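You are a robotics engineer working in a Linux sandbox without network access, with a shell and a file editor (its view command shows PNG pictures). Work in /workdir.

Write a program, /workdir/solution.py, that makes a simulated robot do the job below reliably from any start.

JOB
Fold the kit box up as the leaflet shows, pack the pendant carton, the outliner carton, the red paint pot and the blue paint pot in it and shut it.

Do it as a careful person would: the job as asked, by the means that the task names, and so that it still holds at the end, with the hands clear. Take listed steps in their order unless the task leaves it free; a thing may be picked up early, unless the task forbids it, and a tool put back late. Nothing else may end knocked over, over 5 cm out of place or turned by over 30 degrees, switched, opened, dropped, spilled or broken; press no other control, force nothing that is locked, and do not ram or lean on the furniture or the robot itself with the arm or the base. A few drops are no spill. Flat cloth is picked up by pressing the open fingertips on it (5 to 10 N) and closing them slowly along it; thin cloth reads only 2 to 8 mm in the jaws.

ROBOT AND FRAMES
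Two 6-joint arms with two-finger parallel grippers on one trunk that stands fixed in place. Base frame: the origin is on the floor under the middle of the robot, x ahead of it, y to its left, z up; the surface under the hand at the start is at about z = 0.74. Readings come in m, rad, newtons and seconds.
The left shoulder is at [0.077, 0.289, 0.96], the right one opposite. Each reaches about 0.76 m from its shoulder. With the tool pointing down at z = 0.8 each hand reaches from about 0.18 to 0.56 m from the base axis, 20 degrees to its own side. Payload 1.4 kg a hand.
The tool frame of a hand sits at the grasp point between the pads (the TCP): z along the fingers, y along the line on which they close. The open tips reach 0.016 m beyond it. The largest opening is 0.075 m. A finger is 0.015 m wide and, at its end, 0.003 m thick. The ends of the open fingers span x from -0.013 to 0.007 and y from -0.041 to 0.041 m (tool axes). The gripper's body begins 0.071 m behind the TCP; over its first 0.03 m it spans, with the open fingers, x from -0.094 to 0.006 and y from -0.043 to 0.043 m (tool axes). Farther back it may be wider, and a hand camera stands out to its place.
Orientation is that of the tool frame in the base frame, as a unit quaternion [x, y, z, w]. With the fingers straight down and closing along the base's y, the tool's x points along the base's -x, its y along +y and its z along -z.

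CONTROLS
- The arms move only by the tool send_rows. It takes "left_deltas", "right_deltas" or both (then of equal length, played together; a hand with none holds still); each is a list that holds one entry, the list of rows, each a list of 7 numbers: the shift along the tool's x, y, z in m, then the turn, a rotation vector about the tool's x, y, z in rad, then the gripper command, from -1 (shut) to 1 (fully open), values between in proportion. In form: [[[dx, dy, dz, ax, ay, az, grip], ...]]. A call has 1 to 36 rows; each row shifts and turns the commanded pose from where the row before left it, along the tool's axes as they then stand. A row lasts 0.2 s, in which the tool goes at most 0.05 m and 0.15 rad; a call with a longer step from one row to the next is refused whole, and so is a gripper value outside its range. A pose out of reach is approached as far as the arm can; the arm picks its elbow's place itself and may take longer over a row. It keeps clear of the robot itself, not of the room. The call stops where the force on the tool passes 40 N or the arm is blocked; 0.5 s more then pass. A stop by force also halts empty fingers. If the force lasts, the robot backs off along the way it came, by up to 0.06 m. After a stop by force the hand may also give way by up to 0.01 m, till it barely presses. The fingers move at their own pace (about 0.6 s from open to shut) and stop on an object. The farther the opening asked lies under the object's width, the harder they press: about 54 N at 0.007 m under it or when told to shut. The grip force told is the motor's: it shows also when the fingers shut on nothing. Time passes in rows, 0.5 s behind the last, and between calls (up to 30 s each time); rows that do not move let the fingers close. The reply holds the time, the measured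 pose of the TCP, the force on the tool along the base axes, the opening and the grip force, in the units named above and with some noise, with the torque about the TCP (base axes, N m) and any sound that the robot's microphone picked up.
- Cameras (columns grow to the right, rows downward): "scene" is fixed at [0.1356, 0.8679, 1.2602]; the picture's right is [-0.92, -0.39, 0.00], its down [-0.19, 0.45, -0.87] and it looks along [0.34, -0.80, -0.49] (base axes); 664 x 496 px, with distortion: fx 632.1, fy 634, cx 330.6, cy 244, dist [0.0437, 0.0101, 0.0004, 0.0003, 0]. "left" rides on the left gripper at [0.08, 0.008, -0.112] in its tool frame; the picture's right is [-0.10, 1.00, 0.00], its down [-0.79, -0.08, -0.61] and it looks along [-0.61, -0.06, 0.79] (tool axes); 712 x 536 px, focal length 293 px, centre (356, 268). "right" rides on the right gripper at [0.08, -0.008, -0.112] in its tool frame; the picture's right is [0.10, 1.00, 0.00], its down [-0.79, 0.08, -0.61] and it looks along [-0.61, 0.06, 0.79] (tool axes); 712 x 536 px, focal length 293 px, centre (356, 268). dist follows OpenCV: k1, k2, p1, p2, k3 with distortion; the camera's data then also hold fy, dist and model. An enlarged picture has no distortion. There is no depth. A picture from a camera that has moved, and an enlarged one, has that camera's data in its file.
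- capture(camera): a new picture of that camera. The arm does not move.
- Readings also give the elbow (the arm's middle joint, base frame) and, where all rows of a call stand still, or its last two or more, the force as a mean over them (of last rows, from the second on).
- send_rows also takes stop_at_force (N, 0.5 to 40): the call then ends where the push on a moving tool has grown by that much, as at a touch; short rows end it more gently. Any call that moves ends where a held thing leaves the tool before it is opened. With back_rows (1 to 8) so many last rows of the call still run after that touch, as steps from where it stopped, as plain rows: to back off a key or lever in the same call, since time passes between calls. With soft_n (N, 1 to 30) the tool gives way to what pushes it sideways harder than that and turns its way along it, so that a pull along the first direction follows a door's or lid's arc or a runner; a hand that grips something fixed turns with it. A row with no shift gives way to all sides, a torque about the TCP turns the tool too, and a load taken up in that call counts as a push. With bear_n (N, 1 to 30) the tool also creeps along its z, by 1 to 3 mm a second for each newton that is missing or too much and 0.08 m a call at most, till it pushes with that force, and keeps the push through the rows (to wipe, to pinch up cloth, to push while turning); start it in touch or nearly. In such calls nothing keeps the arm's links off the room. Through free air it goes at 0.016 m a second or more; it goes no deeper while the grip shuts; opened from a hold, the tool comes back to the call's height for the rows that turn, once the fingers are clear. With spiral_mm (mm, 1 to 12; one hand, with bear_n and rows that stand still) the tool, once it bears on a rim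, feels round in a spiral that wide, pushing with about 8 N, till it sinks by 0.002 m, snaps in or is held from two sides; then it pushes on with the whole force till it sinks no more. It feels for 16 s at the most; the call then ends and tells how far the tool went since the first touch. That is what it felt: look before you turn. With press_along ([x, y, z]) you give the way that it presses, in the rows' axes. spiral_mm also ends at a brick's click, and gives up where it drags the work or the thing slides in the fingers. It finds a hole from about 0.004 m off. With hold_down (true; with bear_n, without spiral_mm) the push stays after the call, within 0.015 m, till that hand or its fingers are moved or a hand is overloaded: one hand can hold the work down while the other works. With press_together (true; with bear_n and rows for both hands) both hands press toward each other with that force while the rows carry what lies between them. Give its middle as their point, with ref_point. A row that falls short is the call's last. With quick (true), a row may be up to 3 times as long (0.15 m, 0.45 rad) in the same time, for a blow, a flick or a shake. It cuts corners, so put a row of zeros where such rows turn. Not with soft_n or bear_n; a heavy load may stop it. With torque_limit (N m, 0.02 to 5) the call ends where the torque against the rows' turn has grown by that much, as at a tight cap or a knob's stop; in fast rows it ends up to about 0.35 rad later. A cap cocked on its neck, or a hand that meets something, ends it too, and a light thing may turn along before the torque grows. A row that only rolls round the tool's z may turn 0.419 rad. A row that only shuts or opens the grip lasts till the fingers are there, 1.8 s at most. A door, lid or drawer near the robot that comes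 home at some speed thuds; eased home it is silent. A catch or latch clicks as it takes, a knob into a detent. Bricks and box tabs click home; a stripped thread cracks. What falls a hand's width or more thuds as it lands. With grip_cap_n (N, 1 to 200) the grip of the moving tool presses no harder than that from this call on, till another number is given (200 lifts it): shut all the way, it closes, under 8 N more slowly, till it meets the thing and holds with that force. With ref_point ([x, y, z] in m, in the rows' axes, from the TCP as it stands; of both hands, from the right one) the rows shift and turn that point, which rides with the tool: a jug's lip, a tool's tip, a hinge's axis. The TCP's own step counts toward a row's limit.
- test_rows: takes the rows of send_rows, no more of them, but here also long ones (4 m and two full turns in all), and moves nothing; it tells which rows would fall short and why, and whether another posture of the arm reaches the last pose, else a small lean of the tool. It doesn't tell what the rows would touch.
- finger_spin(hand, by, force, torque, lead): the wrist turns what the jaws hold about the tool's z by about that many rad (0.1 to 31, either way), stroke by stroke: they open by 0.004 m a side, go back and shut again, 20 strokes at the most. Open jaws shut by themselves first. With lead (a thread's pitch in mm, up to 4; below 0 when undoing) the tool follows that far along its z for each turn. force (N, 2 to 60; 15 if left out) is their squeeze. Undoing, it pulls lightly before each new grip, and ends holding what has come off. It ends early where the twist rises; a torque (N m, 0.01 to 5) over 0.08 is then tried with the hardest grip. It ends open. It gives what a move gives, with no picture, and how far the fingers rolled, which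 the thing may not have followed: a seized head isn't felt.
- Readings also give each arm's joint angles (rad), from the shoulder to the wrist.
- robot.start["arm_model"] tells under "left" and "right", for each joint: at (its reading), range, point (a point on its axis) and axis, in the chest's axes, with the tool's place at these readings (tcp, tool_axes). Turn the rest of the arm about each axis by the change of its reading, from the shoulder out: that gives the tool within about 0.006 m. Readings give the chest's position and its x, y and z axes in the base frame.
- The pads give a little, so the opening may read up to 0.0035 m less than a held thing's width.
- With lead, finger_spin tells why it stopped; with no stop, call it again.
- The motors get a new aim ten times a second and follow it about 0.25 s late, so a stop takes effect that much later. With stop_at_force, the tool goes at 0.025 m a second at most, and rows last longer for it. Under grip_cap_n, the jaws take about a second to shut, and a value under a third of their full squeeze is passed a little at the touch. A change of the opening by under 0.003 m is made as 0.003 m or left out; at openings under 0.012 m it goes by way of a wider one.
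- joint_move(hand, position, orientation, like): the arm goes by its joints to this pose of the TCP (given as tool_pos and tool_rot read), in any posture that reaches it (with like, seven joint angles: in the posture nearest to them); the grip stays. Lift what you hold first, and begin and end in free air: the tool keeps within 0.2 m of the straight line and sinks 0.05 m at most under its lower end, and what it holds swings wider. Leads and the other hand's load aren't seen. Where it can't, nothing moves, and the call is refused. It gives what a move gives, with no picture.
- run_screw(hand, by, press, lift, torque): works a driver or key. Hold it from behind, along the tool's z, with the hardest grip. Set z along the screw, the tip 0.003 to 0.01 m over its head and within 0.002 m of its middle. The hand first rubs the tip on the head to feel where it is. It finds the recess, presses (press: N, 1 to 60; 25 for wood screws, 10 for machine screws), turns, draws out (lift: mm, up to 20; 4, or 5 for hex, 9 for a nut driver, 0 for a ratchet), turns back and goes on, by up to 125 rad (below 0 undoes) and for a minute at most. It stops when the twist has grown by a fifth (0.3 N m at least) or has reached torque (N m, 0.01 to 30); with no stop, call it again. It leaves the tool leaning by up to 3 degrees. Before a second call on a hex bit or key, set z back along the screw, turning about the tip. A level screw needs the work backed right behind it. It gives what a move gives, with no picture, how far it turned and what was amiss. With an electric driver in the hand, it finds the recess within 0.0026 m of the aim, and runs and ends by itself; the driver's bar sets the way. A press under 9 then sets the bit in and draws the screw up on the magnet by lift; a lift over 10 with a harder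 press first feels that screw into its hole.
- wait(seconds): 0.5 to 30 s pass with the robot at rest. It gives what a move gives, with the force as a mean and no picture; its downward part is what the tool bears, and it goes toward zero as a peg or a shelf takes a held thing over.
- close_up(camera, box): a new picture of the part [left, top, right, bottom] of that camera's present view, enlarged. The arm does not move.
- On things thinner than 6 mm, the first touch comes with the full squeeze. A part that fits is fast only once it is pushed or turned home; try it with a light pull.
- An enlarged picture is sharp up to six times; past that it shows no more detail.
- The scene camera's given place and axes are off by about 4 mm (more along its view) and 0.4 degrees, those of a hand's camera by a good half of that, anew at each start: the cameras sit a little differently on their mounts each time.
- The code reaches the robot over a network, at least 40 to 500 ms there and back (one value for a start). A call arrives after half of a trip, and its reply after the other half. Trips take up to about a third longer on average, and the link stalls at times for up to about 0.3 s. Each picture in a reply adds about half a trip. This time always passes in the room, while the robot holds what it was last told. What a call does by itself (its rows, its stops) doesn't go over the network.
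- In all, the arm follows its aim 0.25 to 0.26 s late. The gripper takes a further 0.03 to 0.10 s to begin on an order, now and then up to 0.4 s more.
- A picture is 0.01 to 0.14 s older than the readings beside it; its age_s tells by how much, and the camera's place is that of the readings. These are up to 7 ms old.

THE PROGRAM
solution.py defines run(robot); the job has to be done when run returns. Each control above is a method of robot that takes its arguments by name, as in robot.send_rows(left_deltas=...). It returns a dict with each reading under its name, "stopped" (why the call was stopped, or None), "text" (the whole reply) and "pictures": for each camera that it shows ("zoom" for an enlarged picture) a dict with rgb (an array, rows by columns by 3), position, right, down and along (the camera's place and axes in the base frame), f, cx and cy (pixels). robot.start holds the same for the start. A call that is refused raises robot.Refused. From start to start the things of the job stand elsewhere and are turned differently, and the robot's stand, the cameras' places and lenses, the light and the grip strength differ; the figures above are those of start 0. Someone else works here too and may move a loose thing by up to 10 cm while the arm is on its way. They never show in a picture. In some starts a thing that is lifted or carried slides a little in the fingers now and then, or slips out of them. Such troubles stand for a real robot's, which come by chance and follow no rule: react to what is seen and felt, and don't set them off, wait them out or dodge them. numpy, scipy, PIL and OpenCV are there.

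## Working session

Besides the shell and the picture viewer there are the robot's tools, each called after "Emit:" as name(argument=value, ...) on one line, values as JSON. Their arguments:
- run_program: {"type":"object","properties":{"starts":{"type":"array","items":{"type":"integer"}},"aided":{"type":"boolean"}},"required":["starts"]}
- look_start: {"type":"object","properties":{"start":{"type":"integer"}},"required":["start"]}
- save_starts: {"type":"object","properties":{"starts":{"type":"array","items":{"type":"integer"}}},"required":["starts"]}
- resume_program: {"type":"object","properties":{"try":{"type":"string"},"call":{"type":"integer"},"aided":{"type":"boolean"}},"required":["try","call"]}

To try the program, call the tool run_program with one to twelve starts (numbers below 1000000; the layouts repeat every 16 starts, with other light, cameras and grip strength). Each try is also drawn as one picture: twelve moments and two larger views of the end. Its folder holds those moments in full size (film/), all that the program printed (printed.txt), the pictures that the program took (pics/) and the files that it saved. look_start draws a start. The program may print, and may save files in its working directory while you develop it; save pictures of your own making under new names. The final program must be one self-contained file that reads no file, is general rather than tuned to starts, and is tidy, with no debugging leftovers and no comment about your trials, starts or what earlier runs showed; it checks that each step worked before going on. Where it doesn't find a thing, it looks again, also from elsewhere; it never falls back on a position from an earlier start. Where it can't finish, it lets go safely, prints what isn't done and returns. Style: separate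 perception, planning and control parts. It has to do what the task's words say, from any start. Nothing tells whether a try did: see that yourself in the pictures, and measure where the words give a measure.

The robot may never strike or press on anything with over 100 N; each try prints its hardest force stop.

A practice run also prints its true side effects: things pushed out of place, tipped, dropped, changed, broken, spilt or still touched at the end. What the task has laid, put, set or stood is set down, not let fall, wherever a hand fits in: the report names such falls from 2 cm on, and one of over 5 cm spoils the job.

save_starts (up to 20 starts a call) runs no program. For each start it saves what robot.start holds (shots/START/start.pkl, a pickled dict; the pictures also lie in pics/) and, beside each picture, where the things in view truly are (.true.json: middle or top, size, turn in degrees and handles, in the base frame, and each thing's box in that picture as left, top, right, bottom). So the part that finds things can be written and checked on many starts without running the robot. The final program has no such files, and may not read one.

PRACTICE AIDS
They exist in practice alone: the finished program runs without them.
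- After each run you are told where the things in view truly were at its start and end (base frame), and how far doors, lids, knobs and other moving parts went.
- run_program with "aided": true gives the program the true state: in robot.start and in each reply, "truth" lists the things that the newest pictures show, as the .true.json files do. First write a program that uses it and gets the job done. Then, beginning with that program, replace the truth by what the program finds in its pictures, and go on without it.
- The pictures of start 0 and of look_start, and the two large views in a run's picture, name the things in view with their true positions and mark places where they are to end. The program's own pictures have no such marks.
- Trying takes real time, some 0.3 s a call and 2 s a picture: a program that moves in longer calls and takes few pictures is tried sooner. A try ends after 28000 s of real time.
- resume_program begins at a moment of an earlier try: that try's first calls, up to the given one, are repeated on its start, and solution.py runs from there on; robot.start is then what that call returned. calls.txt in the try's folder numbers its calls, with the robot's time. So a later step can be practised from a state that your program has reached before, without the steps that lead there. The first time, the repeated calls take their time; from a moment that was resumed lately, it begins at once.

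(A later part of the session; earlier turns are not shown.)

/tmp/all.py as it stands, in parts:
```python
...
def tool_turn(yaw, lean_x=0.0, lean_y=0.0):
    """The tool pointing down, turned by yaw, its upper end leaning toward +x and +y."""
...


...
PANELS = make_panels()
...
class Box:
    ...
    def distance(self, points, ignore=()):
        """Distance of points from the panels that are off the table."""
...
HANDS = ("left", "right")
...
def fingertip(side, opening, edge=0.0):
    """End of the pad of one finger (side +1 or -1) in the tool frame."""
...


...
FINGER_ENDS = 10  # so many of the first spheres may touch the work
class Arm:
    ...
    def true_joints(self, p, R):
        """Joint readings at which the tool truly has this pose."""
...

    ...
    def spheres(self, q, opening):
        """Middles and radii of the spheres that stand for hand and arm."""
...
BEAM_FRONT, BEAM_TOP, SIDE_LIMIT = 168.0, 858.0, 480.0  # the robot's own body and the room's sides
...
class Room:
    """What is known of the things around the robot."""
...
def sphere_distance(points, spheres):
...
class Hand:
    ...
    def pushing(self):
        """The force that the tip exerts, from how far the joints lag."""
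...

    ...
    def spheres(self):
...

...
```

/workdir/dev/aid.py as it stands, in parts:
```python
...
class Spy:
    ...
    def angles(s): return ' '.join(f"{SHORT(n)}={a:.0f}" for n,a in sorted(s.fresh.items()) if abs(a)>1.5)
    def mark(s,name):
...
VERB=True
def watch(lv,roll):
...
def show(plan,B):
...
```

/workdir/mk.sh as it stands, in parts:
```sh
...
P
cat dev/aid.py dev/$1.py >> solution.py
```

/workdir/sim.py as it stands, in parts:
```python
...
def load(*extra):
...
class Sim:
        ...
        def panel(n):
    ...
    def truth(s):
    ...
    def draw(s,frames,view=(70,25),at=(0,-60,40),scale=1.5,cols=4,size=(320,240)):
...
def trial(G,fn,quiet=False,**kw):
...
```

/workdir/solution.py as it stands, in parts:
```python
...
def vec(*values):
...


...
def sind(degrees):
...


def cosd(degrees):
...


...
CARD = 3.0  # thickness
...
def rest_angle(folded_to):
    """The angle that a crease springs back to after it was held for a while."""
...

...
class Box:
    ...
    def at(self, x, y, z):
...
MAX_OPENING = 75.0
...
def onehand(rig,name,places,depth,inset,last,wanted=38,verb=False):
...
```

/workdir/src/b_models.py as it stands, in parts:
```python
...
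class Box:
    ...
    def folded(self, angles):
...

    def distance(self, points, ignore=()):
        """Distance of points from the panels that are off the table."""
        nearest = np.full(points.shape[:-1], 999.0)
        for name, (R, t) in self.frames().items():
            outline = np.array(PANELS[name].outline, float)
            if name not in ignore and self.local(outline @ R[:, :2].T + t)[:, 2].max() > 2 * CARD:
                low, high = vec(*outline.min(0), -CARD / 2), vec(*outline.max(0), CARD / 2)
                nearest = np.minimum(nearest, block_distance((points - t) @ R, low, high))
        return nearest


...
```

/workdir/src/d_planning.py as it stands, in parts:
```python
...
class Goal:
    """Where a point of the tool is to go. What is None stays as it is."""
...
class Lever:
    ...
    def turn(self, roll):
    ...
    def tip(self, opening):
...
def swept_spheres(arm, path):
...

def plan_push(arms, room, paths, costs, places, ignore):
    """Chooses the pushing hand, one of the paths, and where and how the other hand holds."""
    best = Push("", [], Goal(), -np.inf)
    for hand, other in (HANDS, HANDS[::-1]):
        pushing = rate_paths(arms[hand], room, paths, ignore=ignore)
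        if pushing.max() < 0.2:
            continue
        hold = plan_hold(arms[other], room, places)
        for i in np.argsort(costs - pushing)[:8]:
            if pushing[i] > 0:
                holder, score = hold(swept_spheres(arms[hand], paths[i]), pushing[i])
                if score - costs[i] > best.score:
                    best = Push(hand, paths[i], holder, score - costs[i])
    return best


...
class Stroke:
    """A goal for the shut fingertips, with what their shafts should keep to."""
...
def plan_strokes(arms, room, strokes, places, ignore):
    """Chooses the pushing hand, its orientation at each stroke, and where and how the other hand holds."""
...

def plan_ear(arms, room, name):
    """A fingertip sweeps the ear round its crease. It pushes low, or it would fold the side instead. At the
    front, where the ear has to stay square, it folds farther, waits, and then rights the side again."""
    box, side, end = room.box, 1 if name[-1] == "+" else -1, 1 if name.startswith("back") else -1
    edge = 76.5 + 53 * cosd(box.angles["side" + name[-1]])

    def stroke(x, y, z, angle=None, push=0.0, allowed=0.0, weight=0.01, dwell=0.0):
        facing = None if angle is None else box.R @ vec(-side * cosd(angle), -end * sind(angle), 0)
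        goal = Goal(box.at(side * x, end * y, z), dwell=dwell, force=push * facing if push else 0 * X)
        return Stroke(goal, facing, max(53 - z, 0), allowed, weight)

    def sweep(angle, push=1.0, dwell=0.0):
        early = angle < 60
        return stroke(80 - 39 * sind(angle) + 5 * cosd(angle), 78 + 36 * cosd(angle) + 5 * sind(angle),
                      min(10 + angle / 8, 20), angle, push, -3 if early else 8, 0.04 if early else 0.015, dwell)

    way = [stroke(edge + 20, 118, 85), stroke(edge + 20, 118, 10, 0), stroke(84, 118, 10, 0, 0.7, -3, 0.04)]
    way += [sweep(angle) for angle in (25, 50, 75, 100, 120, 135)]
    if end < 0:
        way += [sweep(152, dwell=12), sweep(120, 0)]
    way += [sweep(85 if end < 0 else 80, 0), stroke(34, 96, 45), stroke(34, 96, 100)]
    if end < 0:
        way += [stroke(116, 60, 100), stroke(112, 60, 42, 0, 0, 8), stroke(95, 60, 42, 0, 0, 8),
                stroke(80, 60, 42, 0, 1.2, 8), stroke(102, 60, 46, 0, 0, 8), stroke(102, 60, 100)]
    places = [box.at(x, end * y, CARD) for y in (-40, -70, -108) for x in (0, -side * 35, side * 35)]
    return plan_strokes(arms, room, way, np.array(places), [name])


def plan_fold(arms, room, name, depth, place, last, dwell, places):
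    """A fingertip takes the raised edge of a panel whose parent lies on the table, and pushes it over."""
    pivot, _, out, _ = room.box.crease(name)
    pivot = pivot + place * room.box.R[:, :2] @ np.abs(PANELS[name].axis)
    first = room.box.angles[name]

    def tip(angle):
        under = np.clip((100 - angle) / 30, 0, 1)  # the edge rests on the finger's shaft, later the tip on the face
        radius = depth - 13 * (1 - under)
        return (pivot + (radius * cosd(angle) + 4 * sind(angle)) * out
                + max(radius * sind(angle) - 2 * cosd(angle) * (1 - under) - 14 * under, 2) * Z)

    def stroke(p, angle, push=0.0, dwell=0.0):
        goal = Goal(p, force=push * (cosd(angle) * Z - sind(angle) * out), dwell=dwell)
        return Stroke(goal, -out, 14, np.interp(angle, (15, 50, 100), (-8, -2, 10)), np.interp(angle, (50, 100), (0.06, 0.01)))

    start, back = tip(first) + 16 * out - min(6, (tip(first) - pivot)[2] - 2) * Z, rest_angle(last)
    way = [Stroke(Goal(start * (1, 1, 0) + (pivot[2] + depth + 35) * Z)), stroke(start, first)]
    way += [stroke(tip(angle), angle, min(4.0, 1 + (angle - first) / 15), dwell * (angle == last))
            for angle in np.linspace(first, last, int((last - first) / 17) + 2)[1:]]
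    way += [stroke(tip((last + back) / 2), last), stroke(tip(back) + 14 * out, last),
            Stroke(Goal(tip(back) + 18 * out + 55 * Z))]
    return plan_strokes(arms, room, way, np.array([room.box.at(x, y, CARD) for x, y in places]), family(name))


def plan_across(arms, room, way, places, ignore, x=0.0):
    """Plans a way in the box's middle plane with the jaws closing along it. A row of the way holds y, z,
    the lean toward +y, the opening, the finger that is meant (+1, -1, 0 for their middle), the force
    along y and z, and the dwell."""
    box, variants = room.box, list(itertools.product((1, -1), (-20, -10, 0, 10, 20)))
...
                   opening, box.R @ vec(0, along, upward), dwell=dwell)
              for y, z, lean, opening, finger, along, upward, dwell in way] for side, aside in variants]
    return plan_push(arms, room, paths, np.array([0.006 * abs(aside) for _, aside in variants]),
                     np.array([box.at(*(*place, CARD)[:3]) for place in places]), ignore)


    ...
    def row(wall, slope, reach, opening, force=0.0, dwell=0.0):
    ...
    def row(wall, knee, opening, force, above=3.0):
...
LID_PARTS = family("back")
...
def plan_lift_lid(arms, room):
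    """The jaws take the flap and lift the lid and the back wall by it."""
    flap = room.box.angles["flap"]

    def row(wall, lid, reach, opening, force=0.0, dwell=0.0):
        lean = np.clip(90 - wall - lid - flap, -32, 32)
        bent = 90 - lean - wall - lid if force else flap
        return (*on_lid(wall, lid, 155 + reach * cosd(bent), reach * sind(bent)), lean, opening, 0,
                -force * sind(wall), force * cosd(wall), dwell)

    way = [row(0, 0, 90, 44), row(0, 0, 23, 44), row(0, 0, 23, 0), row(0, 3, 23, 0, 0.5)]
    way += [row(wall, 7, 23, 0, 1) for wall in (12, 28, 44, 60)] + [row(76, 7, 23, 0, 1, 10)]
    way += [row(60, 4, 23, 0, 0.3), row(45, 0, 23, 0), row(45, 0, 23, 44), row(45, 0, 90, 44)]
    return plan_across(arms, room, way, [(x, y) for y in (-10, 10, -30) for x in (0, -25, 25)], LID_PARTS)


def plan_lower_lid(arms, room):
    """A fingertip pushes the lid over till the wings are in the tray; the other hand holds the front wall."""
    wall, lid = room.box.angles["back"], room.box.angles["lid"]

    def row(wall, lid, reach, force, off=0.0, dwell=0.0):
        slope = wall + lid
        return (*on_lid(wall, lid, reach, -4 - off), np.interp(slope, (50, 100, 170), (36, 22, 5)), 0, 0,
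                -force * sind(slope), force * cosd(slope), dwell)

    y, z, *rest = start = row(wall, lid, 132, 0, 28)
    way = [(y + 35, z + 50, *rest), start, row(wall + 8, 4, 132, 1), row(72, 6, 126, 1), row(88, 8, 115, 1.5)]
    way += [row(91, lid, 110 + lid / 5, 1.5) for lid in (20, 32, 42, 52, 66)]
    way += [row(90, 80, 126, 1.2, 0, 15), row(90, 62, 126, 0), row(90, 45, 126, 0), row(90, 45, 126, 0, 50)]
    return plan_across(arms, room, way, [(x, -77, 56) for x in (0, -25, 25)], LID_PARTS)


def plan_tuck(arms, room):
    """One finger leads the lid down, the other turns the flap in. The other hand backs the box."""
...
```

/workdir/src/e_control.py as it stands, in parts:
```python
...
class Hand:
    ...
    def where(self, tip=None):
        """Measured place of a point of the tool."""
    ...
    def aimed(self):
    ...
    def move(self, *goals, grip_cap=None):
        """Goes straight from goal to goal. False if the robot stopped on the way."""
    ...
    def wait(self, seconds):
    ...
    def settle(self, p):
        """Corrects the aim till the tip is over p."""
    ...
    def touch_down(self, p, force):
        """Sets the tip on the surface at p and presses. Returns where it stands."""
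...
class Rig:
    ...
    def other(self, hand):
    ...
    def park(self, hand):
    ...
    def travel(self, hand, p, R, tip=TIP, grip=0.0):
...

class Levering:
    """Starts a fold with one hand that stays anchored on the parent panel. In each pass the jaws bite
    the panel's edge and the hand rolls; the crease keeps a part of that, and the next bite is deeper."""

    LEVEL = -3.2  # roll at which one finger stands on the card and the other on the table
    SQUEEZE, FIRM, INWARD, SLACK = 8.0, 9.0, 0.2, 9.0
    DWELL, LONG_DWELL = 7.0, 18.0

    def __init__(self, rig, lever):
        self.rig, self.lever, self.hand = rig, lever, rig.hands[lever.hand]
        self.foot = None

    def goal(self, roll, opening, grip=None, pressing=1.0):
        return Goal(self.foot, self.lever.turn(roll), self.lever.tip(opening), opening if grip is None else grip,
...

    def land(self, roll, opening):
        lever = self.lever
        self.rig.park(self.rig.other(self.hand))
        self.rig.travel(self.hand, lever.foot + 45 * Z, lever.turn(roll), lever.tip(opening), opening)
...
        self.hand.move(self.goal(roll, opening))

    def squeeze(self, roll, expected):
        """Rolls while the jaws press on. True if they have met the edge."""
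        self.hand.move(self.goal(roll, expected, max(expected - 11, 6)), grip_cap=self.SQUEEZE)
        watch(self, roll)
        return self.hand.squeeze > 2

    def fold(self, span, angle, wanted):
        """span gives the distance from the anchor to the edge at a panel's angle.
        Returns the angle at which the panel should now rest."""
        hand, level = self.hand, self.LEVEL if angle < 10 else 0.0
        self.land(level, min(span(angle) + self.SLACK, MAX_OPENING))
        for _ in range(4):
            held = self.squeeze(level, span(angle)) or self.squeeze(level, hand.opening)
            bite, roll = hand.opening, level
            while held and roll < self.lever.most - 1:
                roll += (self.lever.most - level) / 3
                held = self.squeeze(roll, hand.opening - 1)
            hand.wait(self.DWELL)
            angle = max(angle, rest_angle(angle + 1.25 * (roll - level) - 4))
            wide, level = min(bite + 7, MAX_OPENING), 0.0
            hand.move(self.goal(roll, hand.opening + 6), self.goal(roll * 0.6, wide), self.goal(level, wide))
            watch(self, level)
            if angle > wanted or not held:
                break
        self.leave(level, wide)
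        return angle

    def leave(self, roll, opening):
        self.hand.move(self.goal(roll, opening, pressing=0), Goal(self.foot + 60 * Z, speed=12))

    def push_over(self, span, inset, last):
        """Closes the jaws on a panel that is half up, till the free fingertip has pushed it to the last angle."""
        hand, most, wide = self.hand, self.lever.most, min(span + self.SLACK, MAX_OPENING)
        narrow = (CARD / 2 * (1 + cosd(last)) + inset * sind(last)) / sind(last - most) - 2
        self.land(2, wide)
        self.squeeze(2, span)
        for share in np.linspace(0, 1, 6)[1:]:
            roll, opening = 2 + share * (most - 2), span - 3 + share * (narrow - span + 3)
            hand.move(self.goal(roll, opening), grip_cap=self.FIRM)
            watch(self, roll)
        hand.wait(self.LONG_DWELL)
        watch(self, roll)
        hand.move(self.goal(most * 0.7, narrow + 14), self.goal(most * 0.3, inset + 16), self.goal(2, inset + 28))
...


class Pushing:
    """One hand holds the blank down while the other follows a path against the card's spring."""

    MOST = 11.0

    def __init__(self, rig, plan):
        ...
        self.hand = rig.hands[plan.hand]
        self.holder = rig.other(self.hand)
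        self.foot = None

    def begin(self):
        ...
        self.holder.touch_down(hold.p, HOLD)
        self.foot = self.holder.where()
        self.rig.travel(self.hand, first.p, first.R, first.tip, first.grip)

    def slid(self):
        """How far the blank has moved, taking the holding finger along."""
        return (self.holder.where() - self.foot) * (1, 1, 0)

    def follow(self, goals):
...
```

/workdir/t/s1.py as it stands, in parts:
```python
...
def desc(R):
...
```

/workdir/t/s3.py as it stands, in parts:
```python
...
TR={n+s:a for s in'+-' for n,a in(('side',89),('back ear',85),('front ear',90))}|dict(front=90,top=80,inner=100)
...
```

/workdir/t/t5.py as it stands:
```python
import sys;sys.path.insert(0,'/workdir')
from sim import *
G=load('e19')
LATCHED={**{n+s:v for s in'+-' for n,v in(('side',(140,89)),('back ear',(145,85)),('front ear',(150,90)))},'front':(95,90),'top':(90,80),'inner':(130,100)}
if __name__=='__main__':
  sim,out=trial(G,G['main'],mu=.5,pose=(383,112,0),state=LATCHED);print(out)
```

```bash
cd /workdir
python3 - <<'P'
p='src/e_control.py';s=open(p).read()
a=s.index("class Levering:");b=s.index("class Pushing:")
s=s[:a]+'''class Levering:
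    """Folds a panel with one hand that stays anchored on the parent panel. In each pass the jaws bite
    the panel's edge and the hand rolls; the crease keeps a part of that, and the next bite is deeper."""

    LEVEL = -5.5  # roll at which one finger stands on the card and the other bears on the table
    BITE, SQUEEZE, INWARD, SLACK = 10.0, 8.5, 0.13, 9.0
    DWELL, LONG_DWELL = 7.0, 18.0

    def __init__(self, rig, lever):
        self.rig, self.lever, self.hand = rig, lever, rig.hands[lever.hand]
        self.foot = None

    def goal(self, roll, opening, grip=None, pressing=1.0):
        return Goal(self.foot, self.lever.turn(roll), self.lever.tip(opening), opening if grip is None else grip,
                    -pressing * self.lever.press * (Z + self.INWARD * self.lever.out), speed=8)

    def land(self, roll, opening):
        lever = self.lever
        self.rig.park(self.rig.other(self.hand))
        self.rig.travel(self.hand, lever.foot + 45 * Z, lever.turn(0), lever.tip(opening), opening)
        self.foot = self.hand.touch_down(lever.foot, lever.press)
        self.press(roll, opening)

    def press(self, roll, opening, grip=None, cap=None):
        self.foot = vec(*self.foot[:2], self.hand.where(self.lever.tip(self.hand.opening))[2])
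        self.hand.move(self.goal(roll, opening, grip), grip_cap=cap)
        watch(self, roll)

    def squeeze(self, roll, expected, cap):
        """Rolls while the jaws press on. True if they have met the edge."""
        self.press(roll, expected, max(expected - 11, 6), cap)
        return self.hand.squeeze > 2

    def fold(self, span, angle, wanted):
        """span gives the distance from the anchor to the edge at a panel's angle.
        Returns the angle at which the panel should now rest."""
        hand, level = self.hand, self.LEVEL if angle < 10 else 0.0
        self.land(level, min(span(angle) + self.SLACK, MAX_OPENING))
        for _ in range(4):
            held = self.squeeze(level, span(angle), self.BITE) or self.squeeze(level, hand.opening, self.BITE)
            bite, roll = hand.opening, level
            while held and roll < self.lever.most - 1:
                roll += (self.lever.most - level) / 3
                held = self.squeeze(roll, hand.opening - 1, self.SQUEEZE)
            hand.wait(self.DWELL)
            angle = max(angle, rest_angle(angle + 1.25 * (roll - level) - 4))
            wide, level = min(bite + 7, MAX_OPENING), 0.0
            hand.move(self.goal(roll, hand.opening + 6), self.goal(roll * 0.6, wide), self.goal(level, wide))
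            watch(self, level)
            if angle > wanted or not held:
                break
        self.leave(level, wide)
        return angle

    def leave(self, roll, opening):
        self.hand.move(self.goal(roll, opening, pressing=0), Goal(self.foot + 65 * Z, speed=12))

    def push_over(self, span, inset, last):
        """Closes the jaws on a panel that is half up, till the free fingertip has pushed it to the last angle."""
        hand, most = self.hand, self.lever.most
        narrow = (CARD / 2 * (1 + cosd(last)) + inset * sind(last)) / sind(last - most)
        self.land(2, min(span + self.SLACK, MAX_OPENING))
        for share in np.linspace(0, 1, 6):
            self.press(2 + share * (most - 2), span - 3 + share * (narrow - span + 3), cap=self.SQUEEZE)
        hand.wait(self.LONG_DWELL)
        hand.move(self.goal(most * 0.7, narrow + 14), self.goal(most * 0.3, inset + 16), self.goal(2, inset + 28))
        self.leave(2, inset + 28)


'''+s[b:]
open(p,'w').write(s)
p='src/d_planning.py';s=open(p).read()
a=s.index("def plan_ear(");b=s.index("def plan_fold(")
s=s[:a]+'''def plan_ear(arms, room, name, right_side):
    """A fingertip sweeps the ear round its crease, far past square. It pushes low, or it would fold the side
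    instead. The side gives way a little all the same; if told, the finger then rights it."""
    box, side, end = room.box, 1 if name[-1] == "+" else -1, 1 if name.startswith("back") else -1
    edge, first = 76.5 + 53 * cosd(box.angles["side" + name[-1]]), box.angles[name]

    def stroke(x, y, z, angle=None, push=0.0, allowed=0.0, weight=0.01, dwell=0.0):
        facing = None if angle is None else box.R @ vec(-side * cosd(angle), -end * sind(angle), 0)
        goal = Goal(box.at(side * x, end * y, z), dwell=dwell, force=push * facing if push else 0 * X)
        return Stroke(goal, facing, max(53 - z, 0), allowed, weight)

    def sweep(angle, push=1.0, dwell=0.0, off=5.0, z=None):
        early = angle < 60
        return stroke(80 - 39 * sind(angle) + off * cosd(angle), 78 + 36 * cosd(angle) + off * sind(angle),
                      z or min(10 + angle / 8, 20), angle, push, -3 if early else 8, 0.04 if early else 0.015, dwell)

    if first < 25:
        way = [stroke(edge + 20, 118, 85), stroke(edge + 20, 118, 10, 0), stroke(84, 118, 10, 0, 0.7, -3, 0.04)]
    else:
        way = [sweep(first, 0, off=28, z=85), sweep(first, 0, off=28)]
    way += [sweep(angle) for angle in (25, 50, 75, 100, 120, 135) if angle > first]
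    way += [sweep(152, dwell=12), sweep(120, 0), sweep(85, 0), stroke(34, 96, 45), stroke(34, 96, 100)]
    if right_side:
        way += [stroke(116, 60, 100), stroke(112, 60, 42, 0, 0, 8), stroke(95, 60, 42, 0, 0, 8),
                stroke(80, 60, 42, 0, 1.2, 8), stroke(102, 60, 46, 0, 0, 8), stroke(102, 60, 100)]
    places = [box.at(x, end * y, CARD) for y in (-40, -70, -108) for x in (0, -side * 35, side * 35)]
    return plan_strokes(arms, room, way, np.array(places), [name])


'''+s[b:]
open(p,'w').write(s)
P
cat > dev/e20.py <<'E'
def push(rig,plan,verb=False,free_at=None):
    global VERB
    V=VERB;VERB=V and verb;show(plan,rig.room.box);pu=Pushing(rig,plan);pu.begin();pu.follow(plan.path[1:]);pu.end();VERB=V
    truth(rig);print(SPY.angles());return pu
def back_ears(rig):
    global WATCH
    for name in('back ear+','back ear-'):
        WATCH=[name,'side'+name[-1]];B=truth(rig);push(rig,plan_ear(rig.arms,rig.room,name,False))
    SPY.mark('back ears')
def lift_lid(rig):
    global WATCH
    WATCH=['back','lid','flap','back ear+','back ear-'];truth(rig);push(rig,plan_lift_lid(rig.arms,rig.room),True);SPY.mark('lifted')
def lower_lid(rig):
    global WATCH
    WATCH=['back','lid','flap','wing+','wing-','back ear+','back ear-'];truth(rig)
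    plan=plan_lower_lid(rig.arms,rig.room);show(plan,rig.room.box);pu=Pushing(rig,plan);pu.begin();pu.follow(plan.path[1:9]);pu.end();rig.park(pu.holder);pu.follow(plan.path[9:]);truth(rig);print(SPY.angles());SPY.mark('lowered')
def tuck(rig):
    global WATCH
    WATCH=['back','lid','flap','wing+','wing-'];truth(rig)
    plan=plan_tuck(rig.arms,rig.room);show(plan,rig.room.box);pu=Pushing(rig,plan);pu.back();pu.follow(plan.path[1:]);pu.end();truth(rig);print(SPY.angles());SPY.mark('tucked')
def main(rig):
    onehand(rig,'wing+',(215,230,245),45,34,156,verb=True);back_ears(rig);lift_lid(rig)
E
python3 - <<'P'
p='/workdir/src/e_control.py';s=open(p).read()
s=s.replace('''    def slid(self):
        """How far the blank has moved, taking the holding finger along."""
        return (self.holder.where() - self.foot) * (1, 1, 0)
''','''    def back(self):
        """Begins with the other hand behind the back wall, to stop the box from sliding."""
        hold, first, behind = self.plan.holder, self.plan.path[0], self.rig.room.box.R[:, 1]
        self.rig.park(self.hand)
        self.rig.travel(self.holder, hold.p + 25 * behind, hold.R, hold.tip)
        self.holder.move(Goal(hold.p + 4 * behind, speed=8))
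        self.holder.settle(hold.p + 4 * behind)
        self.holder.move(Goal(self.holder.aimed()[0] - 5 * behind, speed=4))
        self.foot = self.holder.where()
        self.rig.travel(self.hand, first.p, first.R, first.tip, first.grip)

    def slid(self):
        """How far the blank has moved, taking the holding finger along."""
        if self.foot is not None:
            self.shift = (self.holder.where() - self.foot) * (1, 1, 0)
        return self.shift
''').replace('''        self.holder = rig.other(self.hand)
        self.foot = None
''','''        self.holder = rig.other(self.hand)
        self.foot, self.shift = None, np.zeros(3)
''').replace('''        foot = self.holder.where()
        self.holder.move(Goal(foot + 3 * Z), Goal(foot + 85 * Z, speed=15))''','''        foot, self.foot = self.holder.where(), None
        self.holder.move(Goal(foot + 3 * Z), Goal(foot - 85 * self.plan.holder.R[:, 2], speed=15))''')
open(p,'w').write(s)
p='/workdir/mk.sh';s=open(p).read()
s=s.replace('cat dev/aid.py dev/$1.py >> solution.py','cat dev/aid.py >> solution.py; for e in ${1//,/ }; do cat dev/$e.py >> solution.py; done')
open(p,'w').write(s)
P
cat > t/t8.py <<'E'
import sys;sys.path.insert(0,'/workdir')
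from t5 import LATCHED
from sim import *
G=load('e19','e20')
def main(rig):
    G['lift_lid'](rig);G['lower_lid'](rig);G['tuck'](rig)
sim,out=trial(G,main,mu=.5,pose=(365,10,0),load=.1,state=LATCHED|{'wing+':(165,95),'wing-':(165,95),'flap':(128,70)});print(out)
sim.draw(sim.film[::2],view=(180,8),at=(0,60,110),scale=.75,cols=6,size=(300,230))
E
time python3 t/t8.py
```

```text
Traceback (most recent call last):
  File "/workdir/t/t8.py", line 7, in <module>
    sim,out=trial(G,main,mu=.5,pose=(365,10,0),load=.1,state=LATCHED|{'wing+':(165,95),'wing-':(165,95),'flap':(128,70)});print(out)
            ~~~~~^^^^^^^^^^^^^^^^^^^^^^^^^^^^^^^^^^^^^^^^^^^^^^^^^^^^^^^^^^^^^^^^^^^^^^^^^^^^^^^^^^^^^^^^^^^^^^^^^^^^^^^^
  File "/workdir/sim.py", line 110, in trial
    try: out=fn(rig)
             ~~^^^^^
  File "/workdir/t/t8.py", line 6, in main
    G['lift_lid'](rig);G['lower_lid'](rig);G['tuck'](rig)
    ~~~~~~~~~~~~~^^^^^
  File "/tmp/all.py", line 1284, in lift_lid
    WATCH=['back','lid','flap','back ear+','back ear-'];truth(rig);push(rig,plan_lift_lid(rig.arms,rig.room),True);SPY.mark('lifted')
                                                                   ~~~~^^^^^^^^^^^^^^^^^^^^^^^^^^^^^^^^^^^^^^^^^^^
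  File "/tmp/all.py", line 1275, in push
    V=VERB;VERB=V and verb;show(plan,rig.room.box);pu=Pushing(rig,plan);pu.begin();pu.follow(plan.path[1:]);pu.end();VERB=V
                           ~~~~^^^^^^^^^^^^^^^^^^^
  File "/tmp/all.py", line 1248, in show
    print('plan',plan.hand,'%.2f'%plan.score,f(plan.path[-1].R),'hold',B.local(plan.holder.p),f(plan.holder.R))
                                               ~~~~~~~~~^^^^
IndexError: list index out of range

real	0m1.373s
user	0m0.841s
sys	0m0.197s
```

```bash
cd /workdir && cat >> t/s1.py <<'E'
def why(arm,room,path,ignore=(),others=None):
    out=[]
    for g in path:
        q=arm.true_joints(g.p-g.R@g.tip,g.R);mg=np.nan_to_num(np.minimum(q-arm.limits[0],arm.limits[1]-q),nan=-9)
        if mg.min()<.1: out.append('far' if mg.min()<-8 else 'q%d:%.2f'%(mg.argmin()+1,mg.min()));continue
        m,r=arm.spheres(q,g.grip or 0);m=m[FINGER_ENDS:];r=r[FINGER_ENDS:]
        c={'table':m[:,2]-740,'side':SIDE_LIMIT-abs(m[:,1]),'beam':np.maximum(m[:,0]-BEAM_FRONT,m[:,2]-BEAM_TOP)+10}
        if room.box is not None: c|={n:room.box.distance(m,[k for k in PANELS if k!=n]) for n in PANELS if n not in ignore}
        if others is not None: c['other']=sphere_distance(m,others)
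        k=min(c,key=lambda k:(c[k]-r).min());v=(c[k]-r).min();out.append('.' if v>10 else '%s#%d:%.0f'%(k,(c[k]-r).argmin()+FINGER_ENDS,v))
    return ' '.join(out)
def spy_paths():
    orig=G['plan_push']
    def pp(arms,room,paths,costs,places,ignore):
        for h in HANDS:
            for p in paths[1::2]+paths[2::5]: print(h[0],desc(p[0].R),why(arms[h],room,p,ignore)[:200])
        return orig(arms,room,paths,costs,places,ignore)
    G['plan_push']=pp
E
cat > t/s5.py <<'E'
from s3 import *
spy_paths();W={'wing+':95,'wing-':95,'flap':70}
print(plan_lift_lid(A,Room(box(365,10,0,TR|W))).score)
E
cd t; python3 s5.py | head -7
```

```text
l (0 -10,20) . . . . . . . q4:0.02 q4:-0.24 q4:0.05 . . .
l (-0 10,20) . . . . . . q4:-0.11 q4:-0.38 far q4:-0.34 q4:0.01 q4:0.01 q4:-0.29
l (180 -20,20) q6:-0.72 q6:-0.82 q6:-0.82 q6:-0.86 q6:-1.05 q6:-0.73 q6:-0.35 q6:-0.18 q6:-0.06 q6:-0.21 q6:-0.48 q6:-0.48 q6:-0.38
l (180 -0,20) q6:-0.72 q6:-0.81 q6:-0.81 q6:-0.85 q6:-1.06 q6:-0.75 q6:-0.41 q6:-0.28 q4:-0.26 q6:-0.29 q6:-0.52 q6:-0.52 q6:-0.44
l (180 20,20) q6:-0.75 q6:-0.81 q6:-0.81 q6:-0.85 q6:-1.07 q6:-0.78 q6:-0.49 q4:-0.43 q4:-0.71 q4:-0.40 q6:-0.59 q6:-0.59 q6:-0.52
l (0 -0,20) . . . . . . q4:0.09 q4:-0.17 q4:-0.51 q4:-0.14 . . q4:-0.08
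l (180 -0,20) q6:-0.72 q6:-0.81 q6:-0.81 q6:-0.85 q6:-1.06 q6:-0.75 q6:-0.41 q6:-0.28 q4:-0.26 q6:-0.29 q6:-0.52 q6:-0.52 q6:-0.44
```

```bash
cd /workdir && python3 - <<'P'
p='src/d_planning.py';s=open(p).read()
s=s.replace("list(itertools.product((1, -1), (-20, -10, 0, 10, 20)))","list(itertools.product((1, -1), (-35, -28, -20, -10, 0, 10, 20)))")
s=s.replace("""    paths = [[Goal(box.at(x, y, z), box.R @ tool_turn(90 - 90 * side, aside, lean), fingertip(side * finger, opening),
                   opening, box.R @ vec(0, along, upward), dwell=dwell)
""","""    away = np.sign(box.R[0, 0])
    paths = [[Goal(box.at(x, y, z), box.R @ turn(X, -lean) @ tool_turn(90 - 90 * side, away * aside),
                   fingertip(side * finger, opening), opening, box.R @ vec(0, along, upward), dwell=dwell)
""")
s=s.replace("np.clip(90 - wall - lid - flap, -32, 32)","np.clip(90 - wall - lid - flap, -20, 32)")
s=s.replace("""for wall in (12, 28, 44, 60)] + [row(76, 7, 23, 0, 1, 10)]
    way += [row(60, 4, 23, 0, 0.3), row(45, 0, 23, 0), row(45, 0, 23, 44), row(45, 0, 90, 44)]""","""for wall in (12, 26, 40, 54)] + [row(68, 7, 23, 0, 1, 10)]
    way += [row(54, 4, 23, 0, 0.3), row(40, 0, 23, 0), row(40, 0, 23, 44), row(40, 0, 65, 44)]""")
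s=s.replace("row(wall + 8, 4, 132, 1), row(72, 6, 126, 1)","row(wall + 8, 4, 132, 1), row(60, 6, 130, 1), row(74, 6, 124, 1)")
open(p,'w').write(s)
P
sed -i 's/path\[1:9\]/path[1:10]/; s/path\[9:\]/path[10:]/' dev/e20.py
cd t; cat >> s5.py <<'E'
print(plan_lower_lid(A,Room(box(365,10,0,TR|W|{'back':40}))).score)
print(plan_tuck(A,Room(box(365,10,0,TR|W|{'back':88,'lid':48}))).score)
E
python3 s5.py | grep -v "(180\|(-180"
```

```text
l (5 -28,18) . . . . . . . . . . . . .
l (2 -10,20) . . . . . . . . q4:0.09 . . . .
l (-2 10,20) . . . . . . q4:0.05 q4:-0.13 q4:-0.34 q4:-0.11 . . q4:-0.05
l (-174 -35,16) q6:-0.91 q6:-1.03 q6:-1.03 q6:-1.04 q6:-1.03 q6:-0.89 q6:-0.71 q6:-0.54 q6:-0.38 q6:-0.57 q6:-0.78 q6:-0.78 q6:-0.71
l (-176 -20,19) q6:-0.80 q6:-0.91 q6:-0.91 q6:-0.94 q6:-1.04 q6:-0.83 q6:-0.63 q6:-0.48 q6:-0.34 q6:-0.50 q6:-0.68 q6:-0.68 q6:-0.62
l (176 20,19) q6:-0.69 q6:-0.75 q6:-0.75 q6:-0.80 q6:-1.07 q6:-0.78 q6:-0.59 q6:-0.50 q6:-0.41 q6:-0.52 q6:-0.62 q6:-0.62 q6:-0.59
l (4 -20,19) . . . . . . . . . . . . .
l (-174 -35,16) q6:-0.91 q6:-1.03 q6:-1.03 q6:-1.04 q6:-1.03 q6:-0.89 q6:-0.71 q6:-0.54 q6:-0.38 q6:-0.57 q6:-0.78 q6:-0.78 q6:-0.71
l (178 10,20) q6:-0.70 q6:-0.77 q6:-0.77 q6:-0.82 q6:-1.06 q6:-0.78 q6:-0.59 q6:-0.48 q6:-0.38 q6:-0.50 q6:-0.62 q6:-0.62 q6:-0.58
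r (5 -28,18) far far far far far far q3:0.07 . . . far far far
r (2 -10,20) far far far far far far far far q3:0.09 far far far far
r (-2 10,20) far far far far far far far far far far far far far
r (-174 -35,16) far far far far far far . . q6:0.08 . . . .
r (-176 -20,19) far far far far far far . q6:0.08 q6:0.04 q6:0.08 . . .
r (176 20,19) far far far far far far far far far far far far far
r (4 -20,19) far far far far far far far . . q3:0.02 far far far
r (-174 -35,16) far far far far far far . . q6:0.08 . . . .
r (178 10,20) far far far far far far far far q6:-0.17 far far far far
0.86
l (9 -28,31) . . . . . . . . . . . . . . .
l (3 -10,35) . . . . . . . . . . . . . . .
l (-3 10,35) . . . . . . . . . . . . . . .
l (-168 -35,29) q6:-1.04 q6:-0.83 q6:-0.61 q6:-0.47 q6:-0.34 q6:-0.23 q6:-0.17 q6:-0.14 q6:-0.11 q6:-0.09 q6:-0.07 q6:-0.06 q6:-0.07 q6:-0.10 q6:-0.16
l (-173 -20,34) q6:-0.87 q6:-1.07 q6:-0.85 q6:-0.66 q6:-0.48 q6:-0.34 q6:-0.26 q6:-0.21 q6:-0.17 q6:-0.14 q6:-0.11 q6:-0.09 q6:-0.12 q6:-0.16 q6:-0.23
l (173 20,34) q6:-0.54 q6:-0.64 q6:-0.78 q6:-0.97 q6:-0.99 q6:-0.79 q6:-0.66 q6:-0.58 q6:-0.52 q6:-0.46 q6:-0.40 q6:-0.36 q6:-0.42 q6:-0.50 q6:-0.57
l (7 -20,34) . . . . . . . . . . . . . . .
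l (-168 -35,29) q6:-1.04 q6:-0.83 q6:-0.61 q6:-0.47 q6:-0.34 q6:-0.23 q6:-0.17 q6:-0.14 q6:-0.11 q6:-0.09 q6:-0.07 q6:-0.06 q6:-0.07 q6:-0.10 q6:-0.16
l (177 10,35) q6:-0.59 q6:-0.71 q6:-0.88 q6:-1.08 q6:-0.87 q6:-0.67 q6:-0.54 q6:-0.47 q6:-0.41 q6:-0.36 q6:-0.31 q6:-0.27 q6:-0.32 q6:-0.39 q6:-0.47
r (9 -28,31) far far far far far far q4:0.05 . . . . . . . .
r (3 -10,35) far far far far far far far far q4:0.06 . . . . q4:0.10 far
r (-3 10,35) far far far far far far far far far far q4:-0.02 . q4:-0.12 far far
r (-168 -35,29) far far far far far q6:0.04 q6:-0.00 q6:-0.04 q6:-0.07 q6:-0.09 q6:-0.13 q6:-0.15 q6:-0.12 q6:-0.08 q6:-0.03
r (-173 -20,34) far far far far far q4:-0.23 q6:0.00 q6:-0.04 q6:-0.07 q6:-0.10 q6:-0.14 q6:-0.17 q6:-0.13 q6:-0.08 q6:-0.04
r (173 20,34) far far far far far far far far far q6:-0.27 q6:-0.33 q6:-0.38 q6:-0.31 far far
r (7 -20,34) far far far far far far far . . . . . . . q4:0.01
r (-168 -35,29) far far far far far q6:0.04 q6:-0.00 q6:-0.04 q6:-0.07 q6:-0.09 q6:-0.13 q6:-0.15 q6:-0.12 q6:-0.08 q6:-0.03
r (177 10,35) far far far far far far far far q6:-0.17 q6:-0.21 q6:-0.27 q6:-0.31 q6:-0.25 q6:-0.19 far
0.6905220057472332
l (-4 -28,-13) . . . . . q4:-0.16 far far . . . .
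l (-1 -10,-15) q4:-0.05 q4:-0.08 far far far far far far far . . .
l (1 10,-15) far far far far far far far far far far far far
l (175 -35,-12) q6:-0.09 q6:-0.04 q6:-0.01 q6:0.00 q6:0.01 q6:0.03 q6:0.05 q6:0.06 q6:0.01 q6:-0.01 q6:-0.01 q6:-0.01
l (177 -20,-14) q6:-0.09 q6:-0.04 q6:-0.01 q6:0.00 q6:0.02 q4:0.04 q4:-0.05 q4:-0.04 q6:0.01 q6:-0.03 q6:-0.04 q6:-0.03
l (-177 20,-14) far far far far far far far far far far q6:-0.28 q6:-0.26
l (-3 -20,-14) . . . q4:0.07 far far far far . . . .
l (175 -35,-12) q6:-0.09 q6:-0.04 q6:-0.01 q6:0.00 q6:0.01 q6:0.03 q6:0.05 q6:0.06 q6:0.01 q6:-0.01 q6:-0.01 q6:-0.01
l (-179 10,-15) q4:-0.28 q4:-0.30 far far far far far far far q6:-0.16 q6:-0.20 q6:-0.19
r (-4 -28,-13) . . . . . . . . . . . .
r (-1 -10,-15) . . . . . . . . . . . .
r (1 10,-15) . . . . . . . . . . . .
r (175 -35,-12) q6:-0.08 q6:-0.14 q6:-0.17 q6:-0.17 q6:-0.14 q6:-0.09 q6:-0.09 q6:-0.10 q6:-0.20 q6:-0.23 q6:-0.23 q6:-0.23
r (177 -20,-14) q6:-0.15 q6:-0.20 q6:-0.25 q6:-0.26 q6:-0.24 q6:-0.20 q6:-0.21 q6:-0.22 q6:-0.28 q6:-0.28 q6:-0.25 q6:-0.26
r (-177 20,-14) q6:-0.49 q6:-0.56 q6:-0.64 q6:-0.67 q6:-0.71 q6:-0.77 q6:-0.82 q6:-0.83 q6:-0.68 q6:-0.55 q6:-0.47 q6:-0.50
r (-3 -20,-14) . . . . . . . . . . . .
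r (175 -35,-12) q6:-0.08 q6:-0.14 q6:-0.17 q6:-0.17 q6:-0.14 q6:-0.09 q6:-0.09 q6:-0.10 q6:-0.20 q6:-0.23 q6:-0.23 q6:-0.23
r (-179 10,-15) q6:-0.38 q6:-0.45 q6:-0.52 q6:-0.55 q6:-0.57 q6:-0.60 q6:-0.64 q6:-0.65 q6:-0.56 q6:-0.47 q6:-0.40 q6:-0.43
0.8377169407090621
```

```bash
cd /workdir && python3 - <<'P'
p='src/b_models.py';s=open(p).read()
s=s.replace('''    def distance(self, points, ignore=()):''','''    def rim(self, names):
        """Small spheres along the outlines of some panels."""
        frames, points = self.frames(), []
        for name in names:
            outline, (R, t) = np.array(PANELS[name].outline, float), frames[name]
            points += [np.linspace(a, b, 8) @ R[:, :2].T + t for a, b in zip(outline, np.roll(outline, 1, 0))]
        return np.insert(np.concatenate(points), 3, CARD, 1)

    def distance(self, points, ignore=()):''')
open(p,'w').write(s)
p='src/d_planning.py';s=open(p).read()
s=s.replace("def plan_push(arms, room, paths, costs, places, ignore):","def plan_push(arms, room, paths, costs, places, ignore, swept):")
s=s.replace("hold(swept_spheres(arms[hand], paths[i]), pushing[i])","hold(np.r_[swept_spheres(arms[hand], paths[i]), swept], pushing[i])")
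s=s.replace("def plan_across(arms, room, way, places, ignore, x=0.0):","def plan_across(arms, room, way, places, ignore, swept=np.empty((0, 4))):")
s=s.replace("box.at(x, y, z), box.R @ turn(X, -lean)","box.at(0, y, z), box.R @ turn(X, -lean)")
s=s.replace("for place in places]), ignore)","for place in places]), ignore, swept)")
s=s.replace("""    return plan_across(arms, room, way, [(x, -77, 56) for x in (0, -25, 25)], LID_PARTS)""","""    swept = np.concatenate([room.box.folded({"back": 90, "lid": lid}).rim(["flap"]) for lid in (20, 32, 42, 50)])
    return plan_across(arms, room, way, [(x, -77, 56) for x in (0, -25, 25)], LID_PARTS, swept)""")
open(p,'w').write(s)
P
sed -i 's/def pp(arms,room,paths,costs,places,ignore)/def pp(arms,room,paths,costs,places,ignore,*a)/; s/return orig(arms,room,paths,costs,places,ignore)/return orig(arms,room,paths,costs,places,ignore,*a)/' t/s1.py; time python3 t/t8.py
```

```text
plan left 0.86 x[-0.9  0.1 -0.3] z[ 0.3  0.3 -0.9] hold [-25. -10.   3.] x[-1. -0.  0.] z[ 0.  0. -1.]
  [  0 298  23] e [2 0 2] F [ 0  0 -1] sl [0 0] [0 0] back=0 lid=-0 flap=66 be+=77 be-=77
  [  0 298  23] e [2 0 2] F [ 0  0 -1] sl [0 0] [0 0] back=0 lid=-0 flap=68 be+=77 be-=77
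  [  0 297  31] e [2 0 1] F [ 0  0 -1] sl [0 0] [0 0] back=1 lid=1 flap=68 be+=77 be-=77
  [  0 281  86] e [ 2 -1  1] F [ 0  0 -1] sl [0 0] [0 0] back=11 lid=8 flap=67 be+=77 be-=77
  [  0 255 132] e [ 3 -2  1] F [0 0 0] sl [0 1] [0 1] back=15 lid=21 flap=64 be+=77 be-=77
  [  0 220 171] e [ 2 -5 -3] F [0 1 1] sl [0 2] [0 3] back=17 lid=38 flap=53 be+=78 be-=78
  [  0 180 202] e [-2 -3 -8] F [0 1 4] sl [-1  4] [-1  6] back=23 lid=49 flap=37 be+=79 be-=79
  [  0 134 222] e [-4  6  0] F [1 0 2] sl [-2  6] [-3  9] back=54 lid=26 flap=30 be+=87 be-=87
  [  0 187 197] e [-4  8  1] F [0 1 3] sl [-1  7] [-5 10] back=41 lid=21 flap=48 be+=85 be-=85
  [  0 234 157] e [-3  7  1] F [0 0 0] sl [-1  7] [-4 11] back=24 lid=20 flap=63 be+=82 be-=82
  [  0 234 157] e [-2  7  1] F [0 0 0] sl [-1  7] [-4 11] back=19 lid=18 flap=63 be+=79 be-=79
  [  0 221 197] e [-1  8  2] F [ 0  0 -1] sl [-1  7] [-4 11] back=17 lid=15 flap=63 be+=78 be-=78
back=17 be+=78 be-=78 flap=63 front=90 fe+=90 fe-=90 inner=107 lid=15 s+=88 s-=88 top=70 w+=85 w-=85
mark lifted 35 t=35
plan left 0.08 x[-1.   0.   0.2] z[-0.2 -0.2 -1. ] hold [ -0. -77.  56.] x[-1.  0.  0.] z[ 0.   0.6 -0.8]
  [  0 261  60] e [-11 -44   2] F [ 0 -1 -1] sl [-21 -55] [ -4 -16] back=17 lid=24 flap=62 w+=84 w-=84 be+=78 be-=78
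  [  0 247  84] e [-22 -57   4] F [ 0 -1 -1] sl [-21 -55] [ -7 -22] back=19 lid=33 flap=62 w+=84 w-=84 be+=79 be-=79
  [  0 165 165] e [-21 -55   1] F [ 0 -1 -1] sl [-21 -55] [ -9 -39] back=24 lid=42 flap=62 w+=84 w-=84 be+=81 be-=81
  [  0 122 174] e [-20 -56  -2] F [ 0 -1 -1] sl [-21 -55] [ -8 -43] back=52 lid=35 flap=62 w+=83 w-=83 be+=86 be-=86
  [  0  75 169] e [-21 -57  -1] F [ 0 -1 -1] sl [-21 -55] [ -7 -43] back=65 lid=42 flap=62 w+=83 w-=83 be+=88 be-=88
  [  0  43 162] e [-20 -56  -2] F [ 0 -1 -1] sl [-21 -55] [ -9 -49] back=77 lid=43 flap=62 w+=83 w-=83 be+=89 be-=89
  [  0  21 154] e [-20 -54  -1] F [ 0 -1 -1] sl [-21 -55] [ -8 -49] back=84 lid=44 flap=62 w+=84 w-=84 be+=89 be-=89
  [  0   3 144] e [-21 -54  -2] F [ 0 -1 -1] sl [-21 -55] [ -8 -49] back=90 lid=46 flap=62 w+=86 w-=86 be+=90 be-=90
  [  0 -13 130] e [-21 -52  -1] F [ 0 -1 -1] sl [-21 -55] [ -8 -49] back=90 lid=54 flap=61 w+=87 w-=87 be+=90 be-=90
  [  0 -31 106] e [-22 -55   0] F [ 0 -1 -1] sl [-21 -55] [-10 -59] back=90 lid=66 flap=58 w+=87 w-=87 be+=90 be-=90
  [  0 -42  80] e [-22 -55   1] F [ 0  0 -1] sl [-21 -55] [-10 -62] back=90 lid=78 flap=58 w+=88 w-=88 be+=90 be-=90
  [  0 -28 117] e [-20 -55   7] F [ 0  0 -1] sl [-21 -55] [-10 -62] back=88 lid=60 flap=58 w+=88 w-=88 be+=90 be-=90
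  [  0  -5 146] e [-21 -55   5] F [ 0  0 -1] sl [-21 -55] [-10 -62] back=85 lid=48 flap=59 w+=87 w-=87 be+=89 be-=89
  [  0  31 182] e [-22 -54   5] F [ 0  0 -1] sl [-21 -55] [-10 -62] back=85 lid=47 flap=59 w+=87 w-=87 be+=89 be-=89
back=85 be+=89 be-=89 flap=59 front=90 fe+=90 fe-=90 inner=105 lid=47 s+=89 s-=89 top=72 w+=87 w-=87
mark lowered 73 t=75
plan right 0.64 x[-1. -0.  0.] z[ 0.  0. -1.] hold [-0. 88. 42.] x[-1. -0.  0.] z[ 0.  -0.3 -1. ]
  [  0  -3 151] e [ 0  8 10] F [ 0 -1 -3] sl [0 0] [ -1 -19] back=77 lid=47 flap=68 w+=86 w-=86
  [  0 -26 124] e [1 4 6] F [ 0 -1 -3] sl [0 0] [ -3 -66] back=78 lid=46 flap=67 w+=86 w-=86
  [  0 -35 108] e [2 7 6] F [ 0 -1 -5] sl [0 0] [ -4 -79] back=78 lid=47 flap=68 w+=86 w-=86
  [  0 -36 106] e [2 5 3] F [ 0  0 -4] sl [0 0] [ -4 -84] back=79 lid=47 flap=82 w+=86 w-=86
  [  0 -36 106] e [3 2 4] F [ 0  2 -5] sl [0 0] [  0 -87] back=79 lid=47 flap=88 w+=85 w-=86
  [  0 -41  91] e [ 4  5 18] F [ 0  4 -9] sl [0 0] [  0 -87] back=80 lid=48 flap=91 w+=85 w-=90
  [  0 -44  78] e [ 5  4 28] F [  1   9 -17] sl [0 0] [  0 -86] back=82 lid=49 flap=90 w+=88 w-=89
  [  0 -44  78] e [ 5 21 28] F [  1   1 -19] sl [ 0 -1] [  1 -75] back=82 lid=47 flap=82 w+=89 w-=89
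  [  0 -46  65] e [ 6 34 43] F [  2   0 -26] sl [ 0 -1] [  3 -75] back=81 lid=47 flap=78 w+=89 w-=89
  [  0 -46  52] e [ 7 43 56] F [  2   1 -35] sl [ 0 -1] [  5 -75] back=81 lid=48 flap=77 w+=88 w-=88
  [  0 -46 116] e [ 0 -1 -2] F [ 0 -1 -1] sl [ 0 -1] [   3 -116] back=71 lid=47 flap=60 w+=88 w-=88
back=70 be+=89 be-=89 flap=60 front=89 fe+=90 fe-=90 inner=104 lid=48 s+=90 s-=90 top=73 w+=88 w-=88
mark tucked 106 t=102
None
real	0m26.382s
user	0m24.137s
sys	0m0.532s
```

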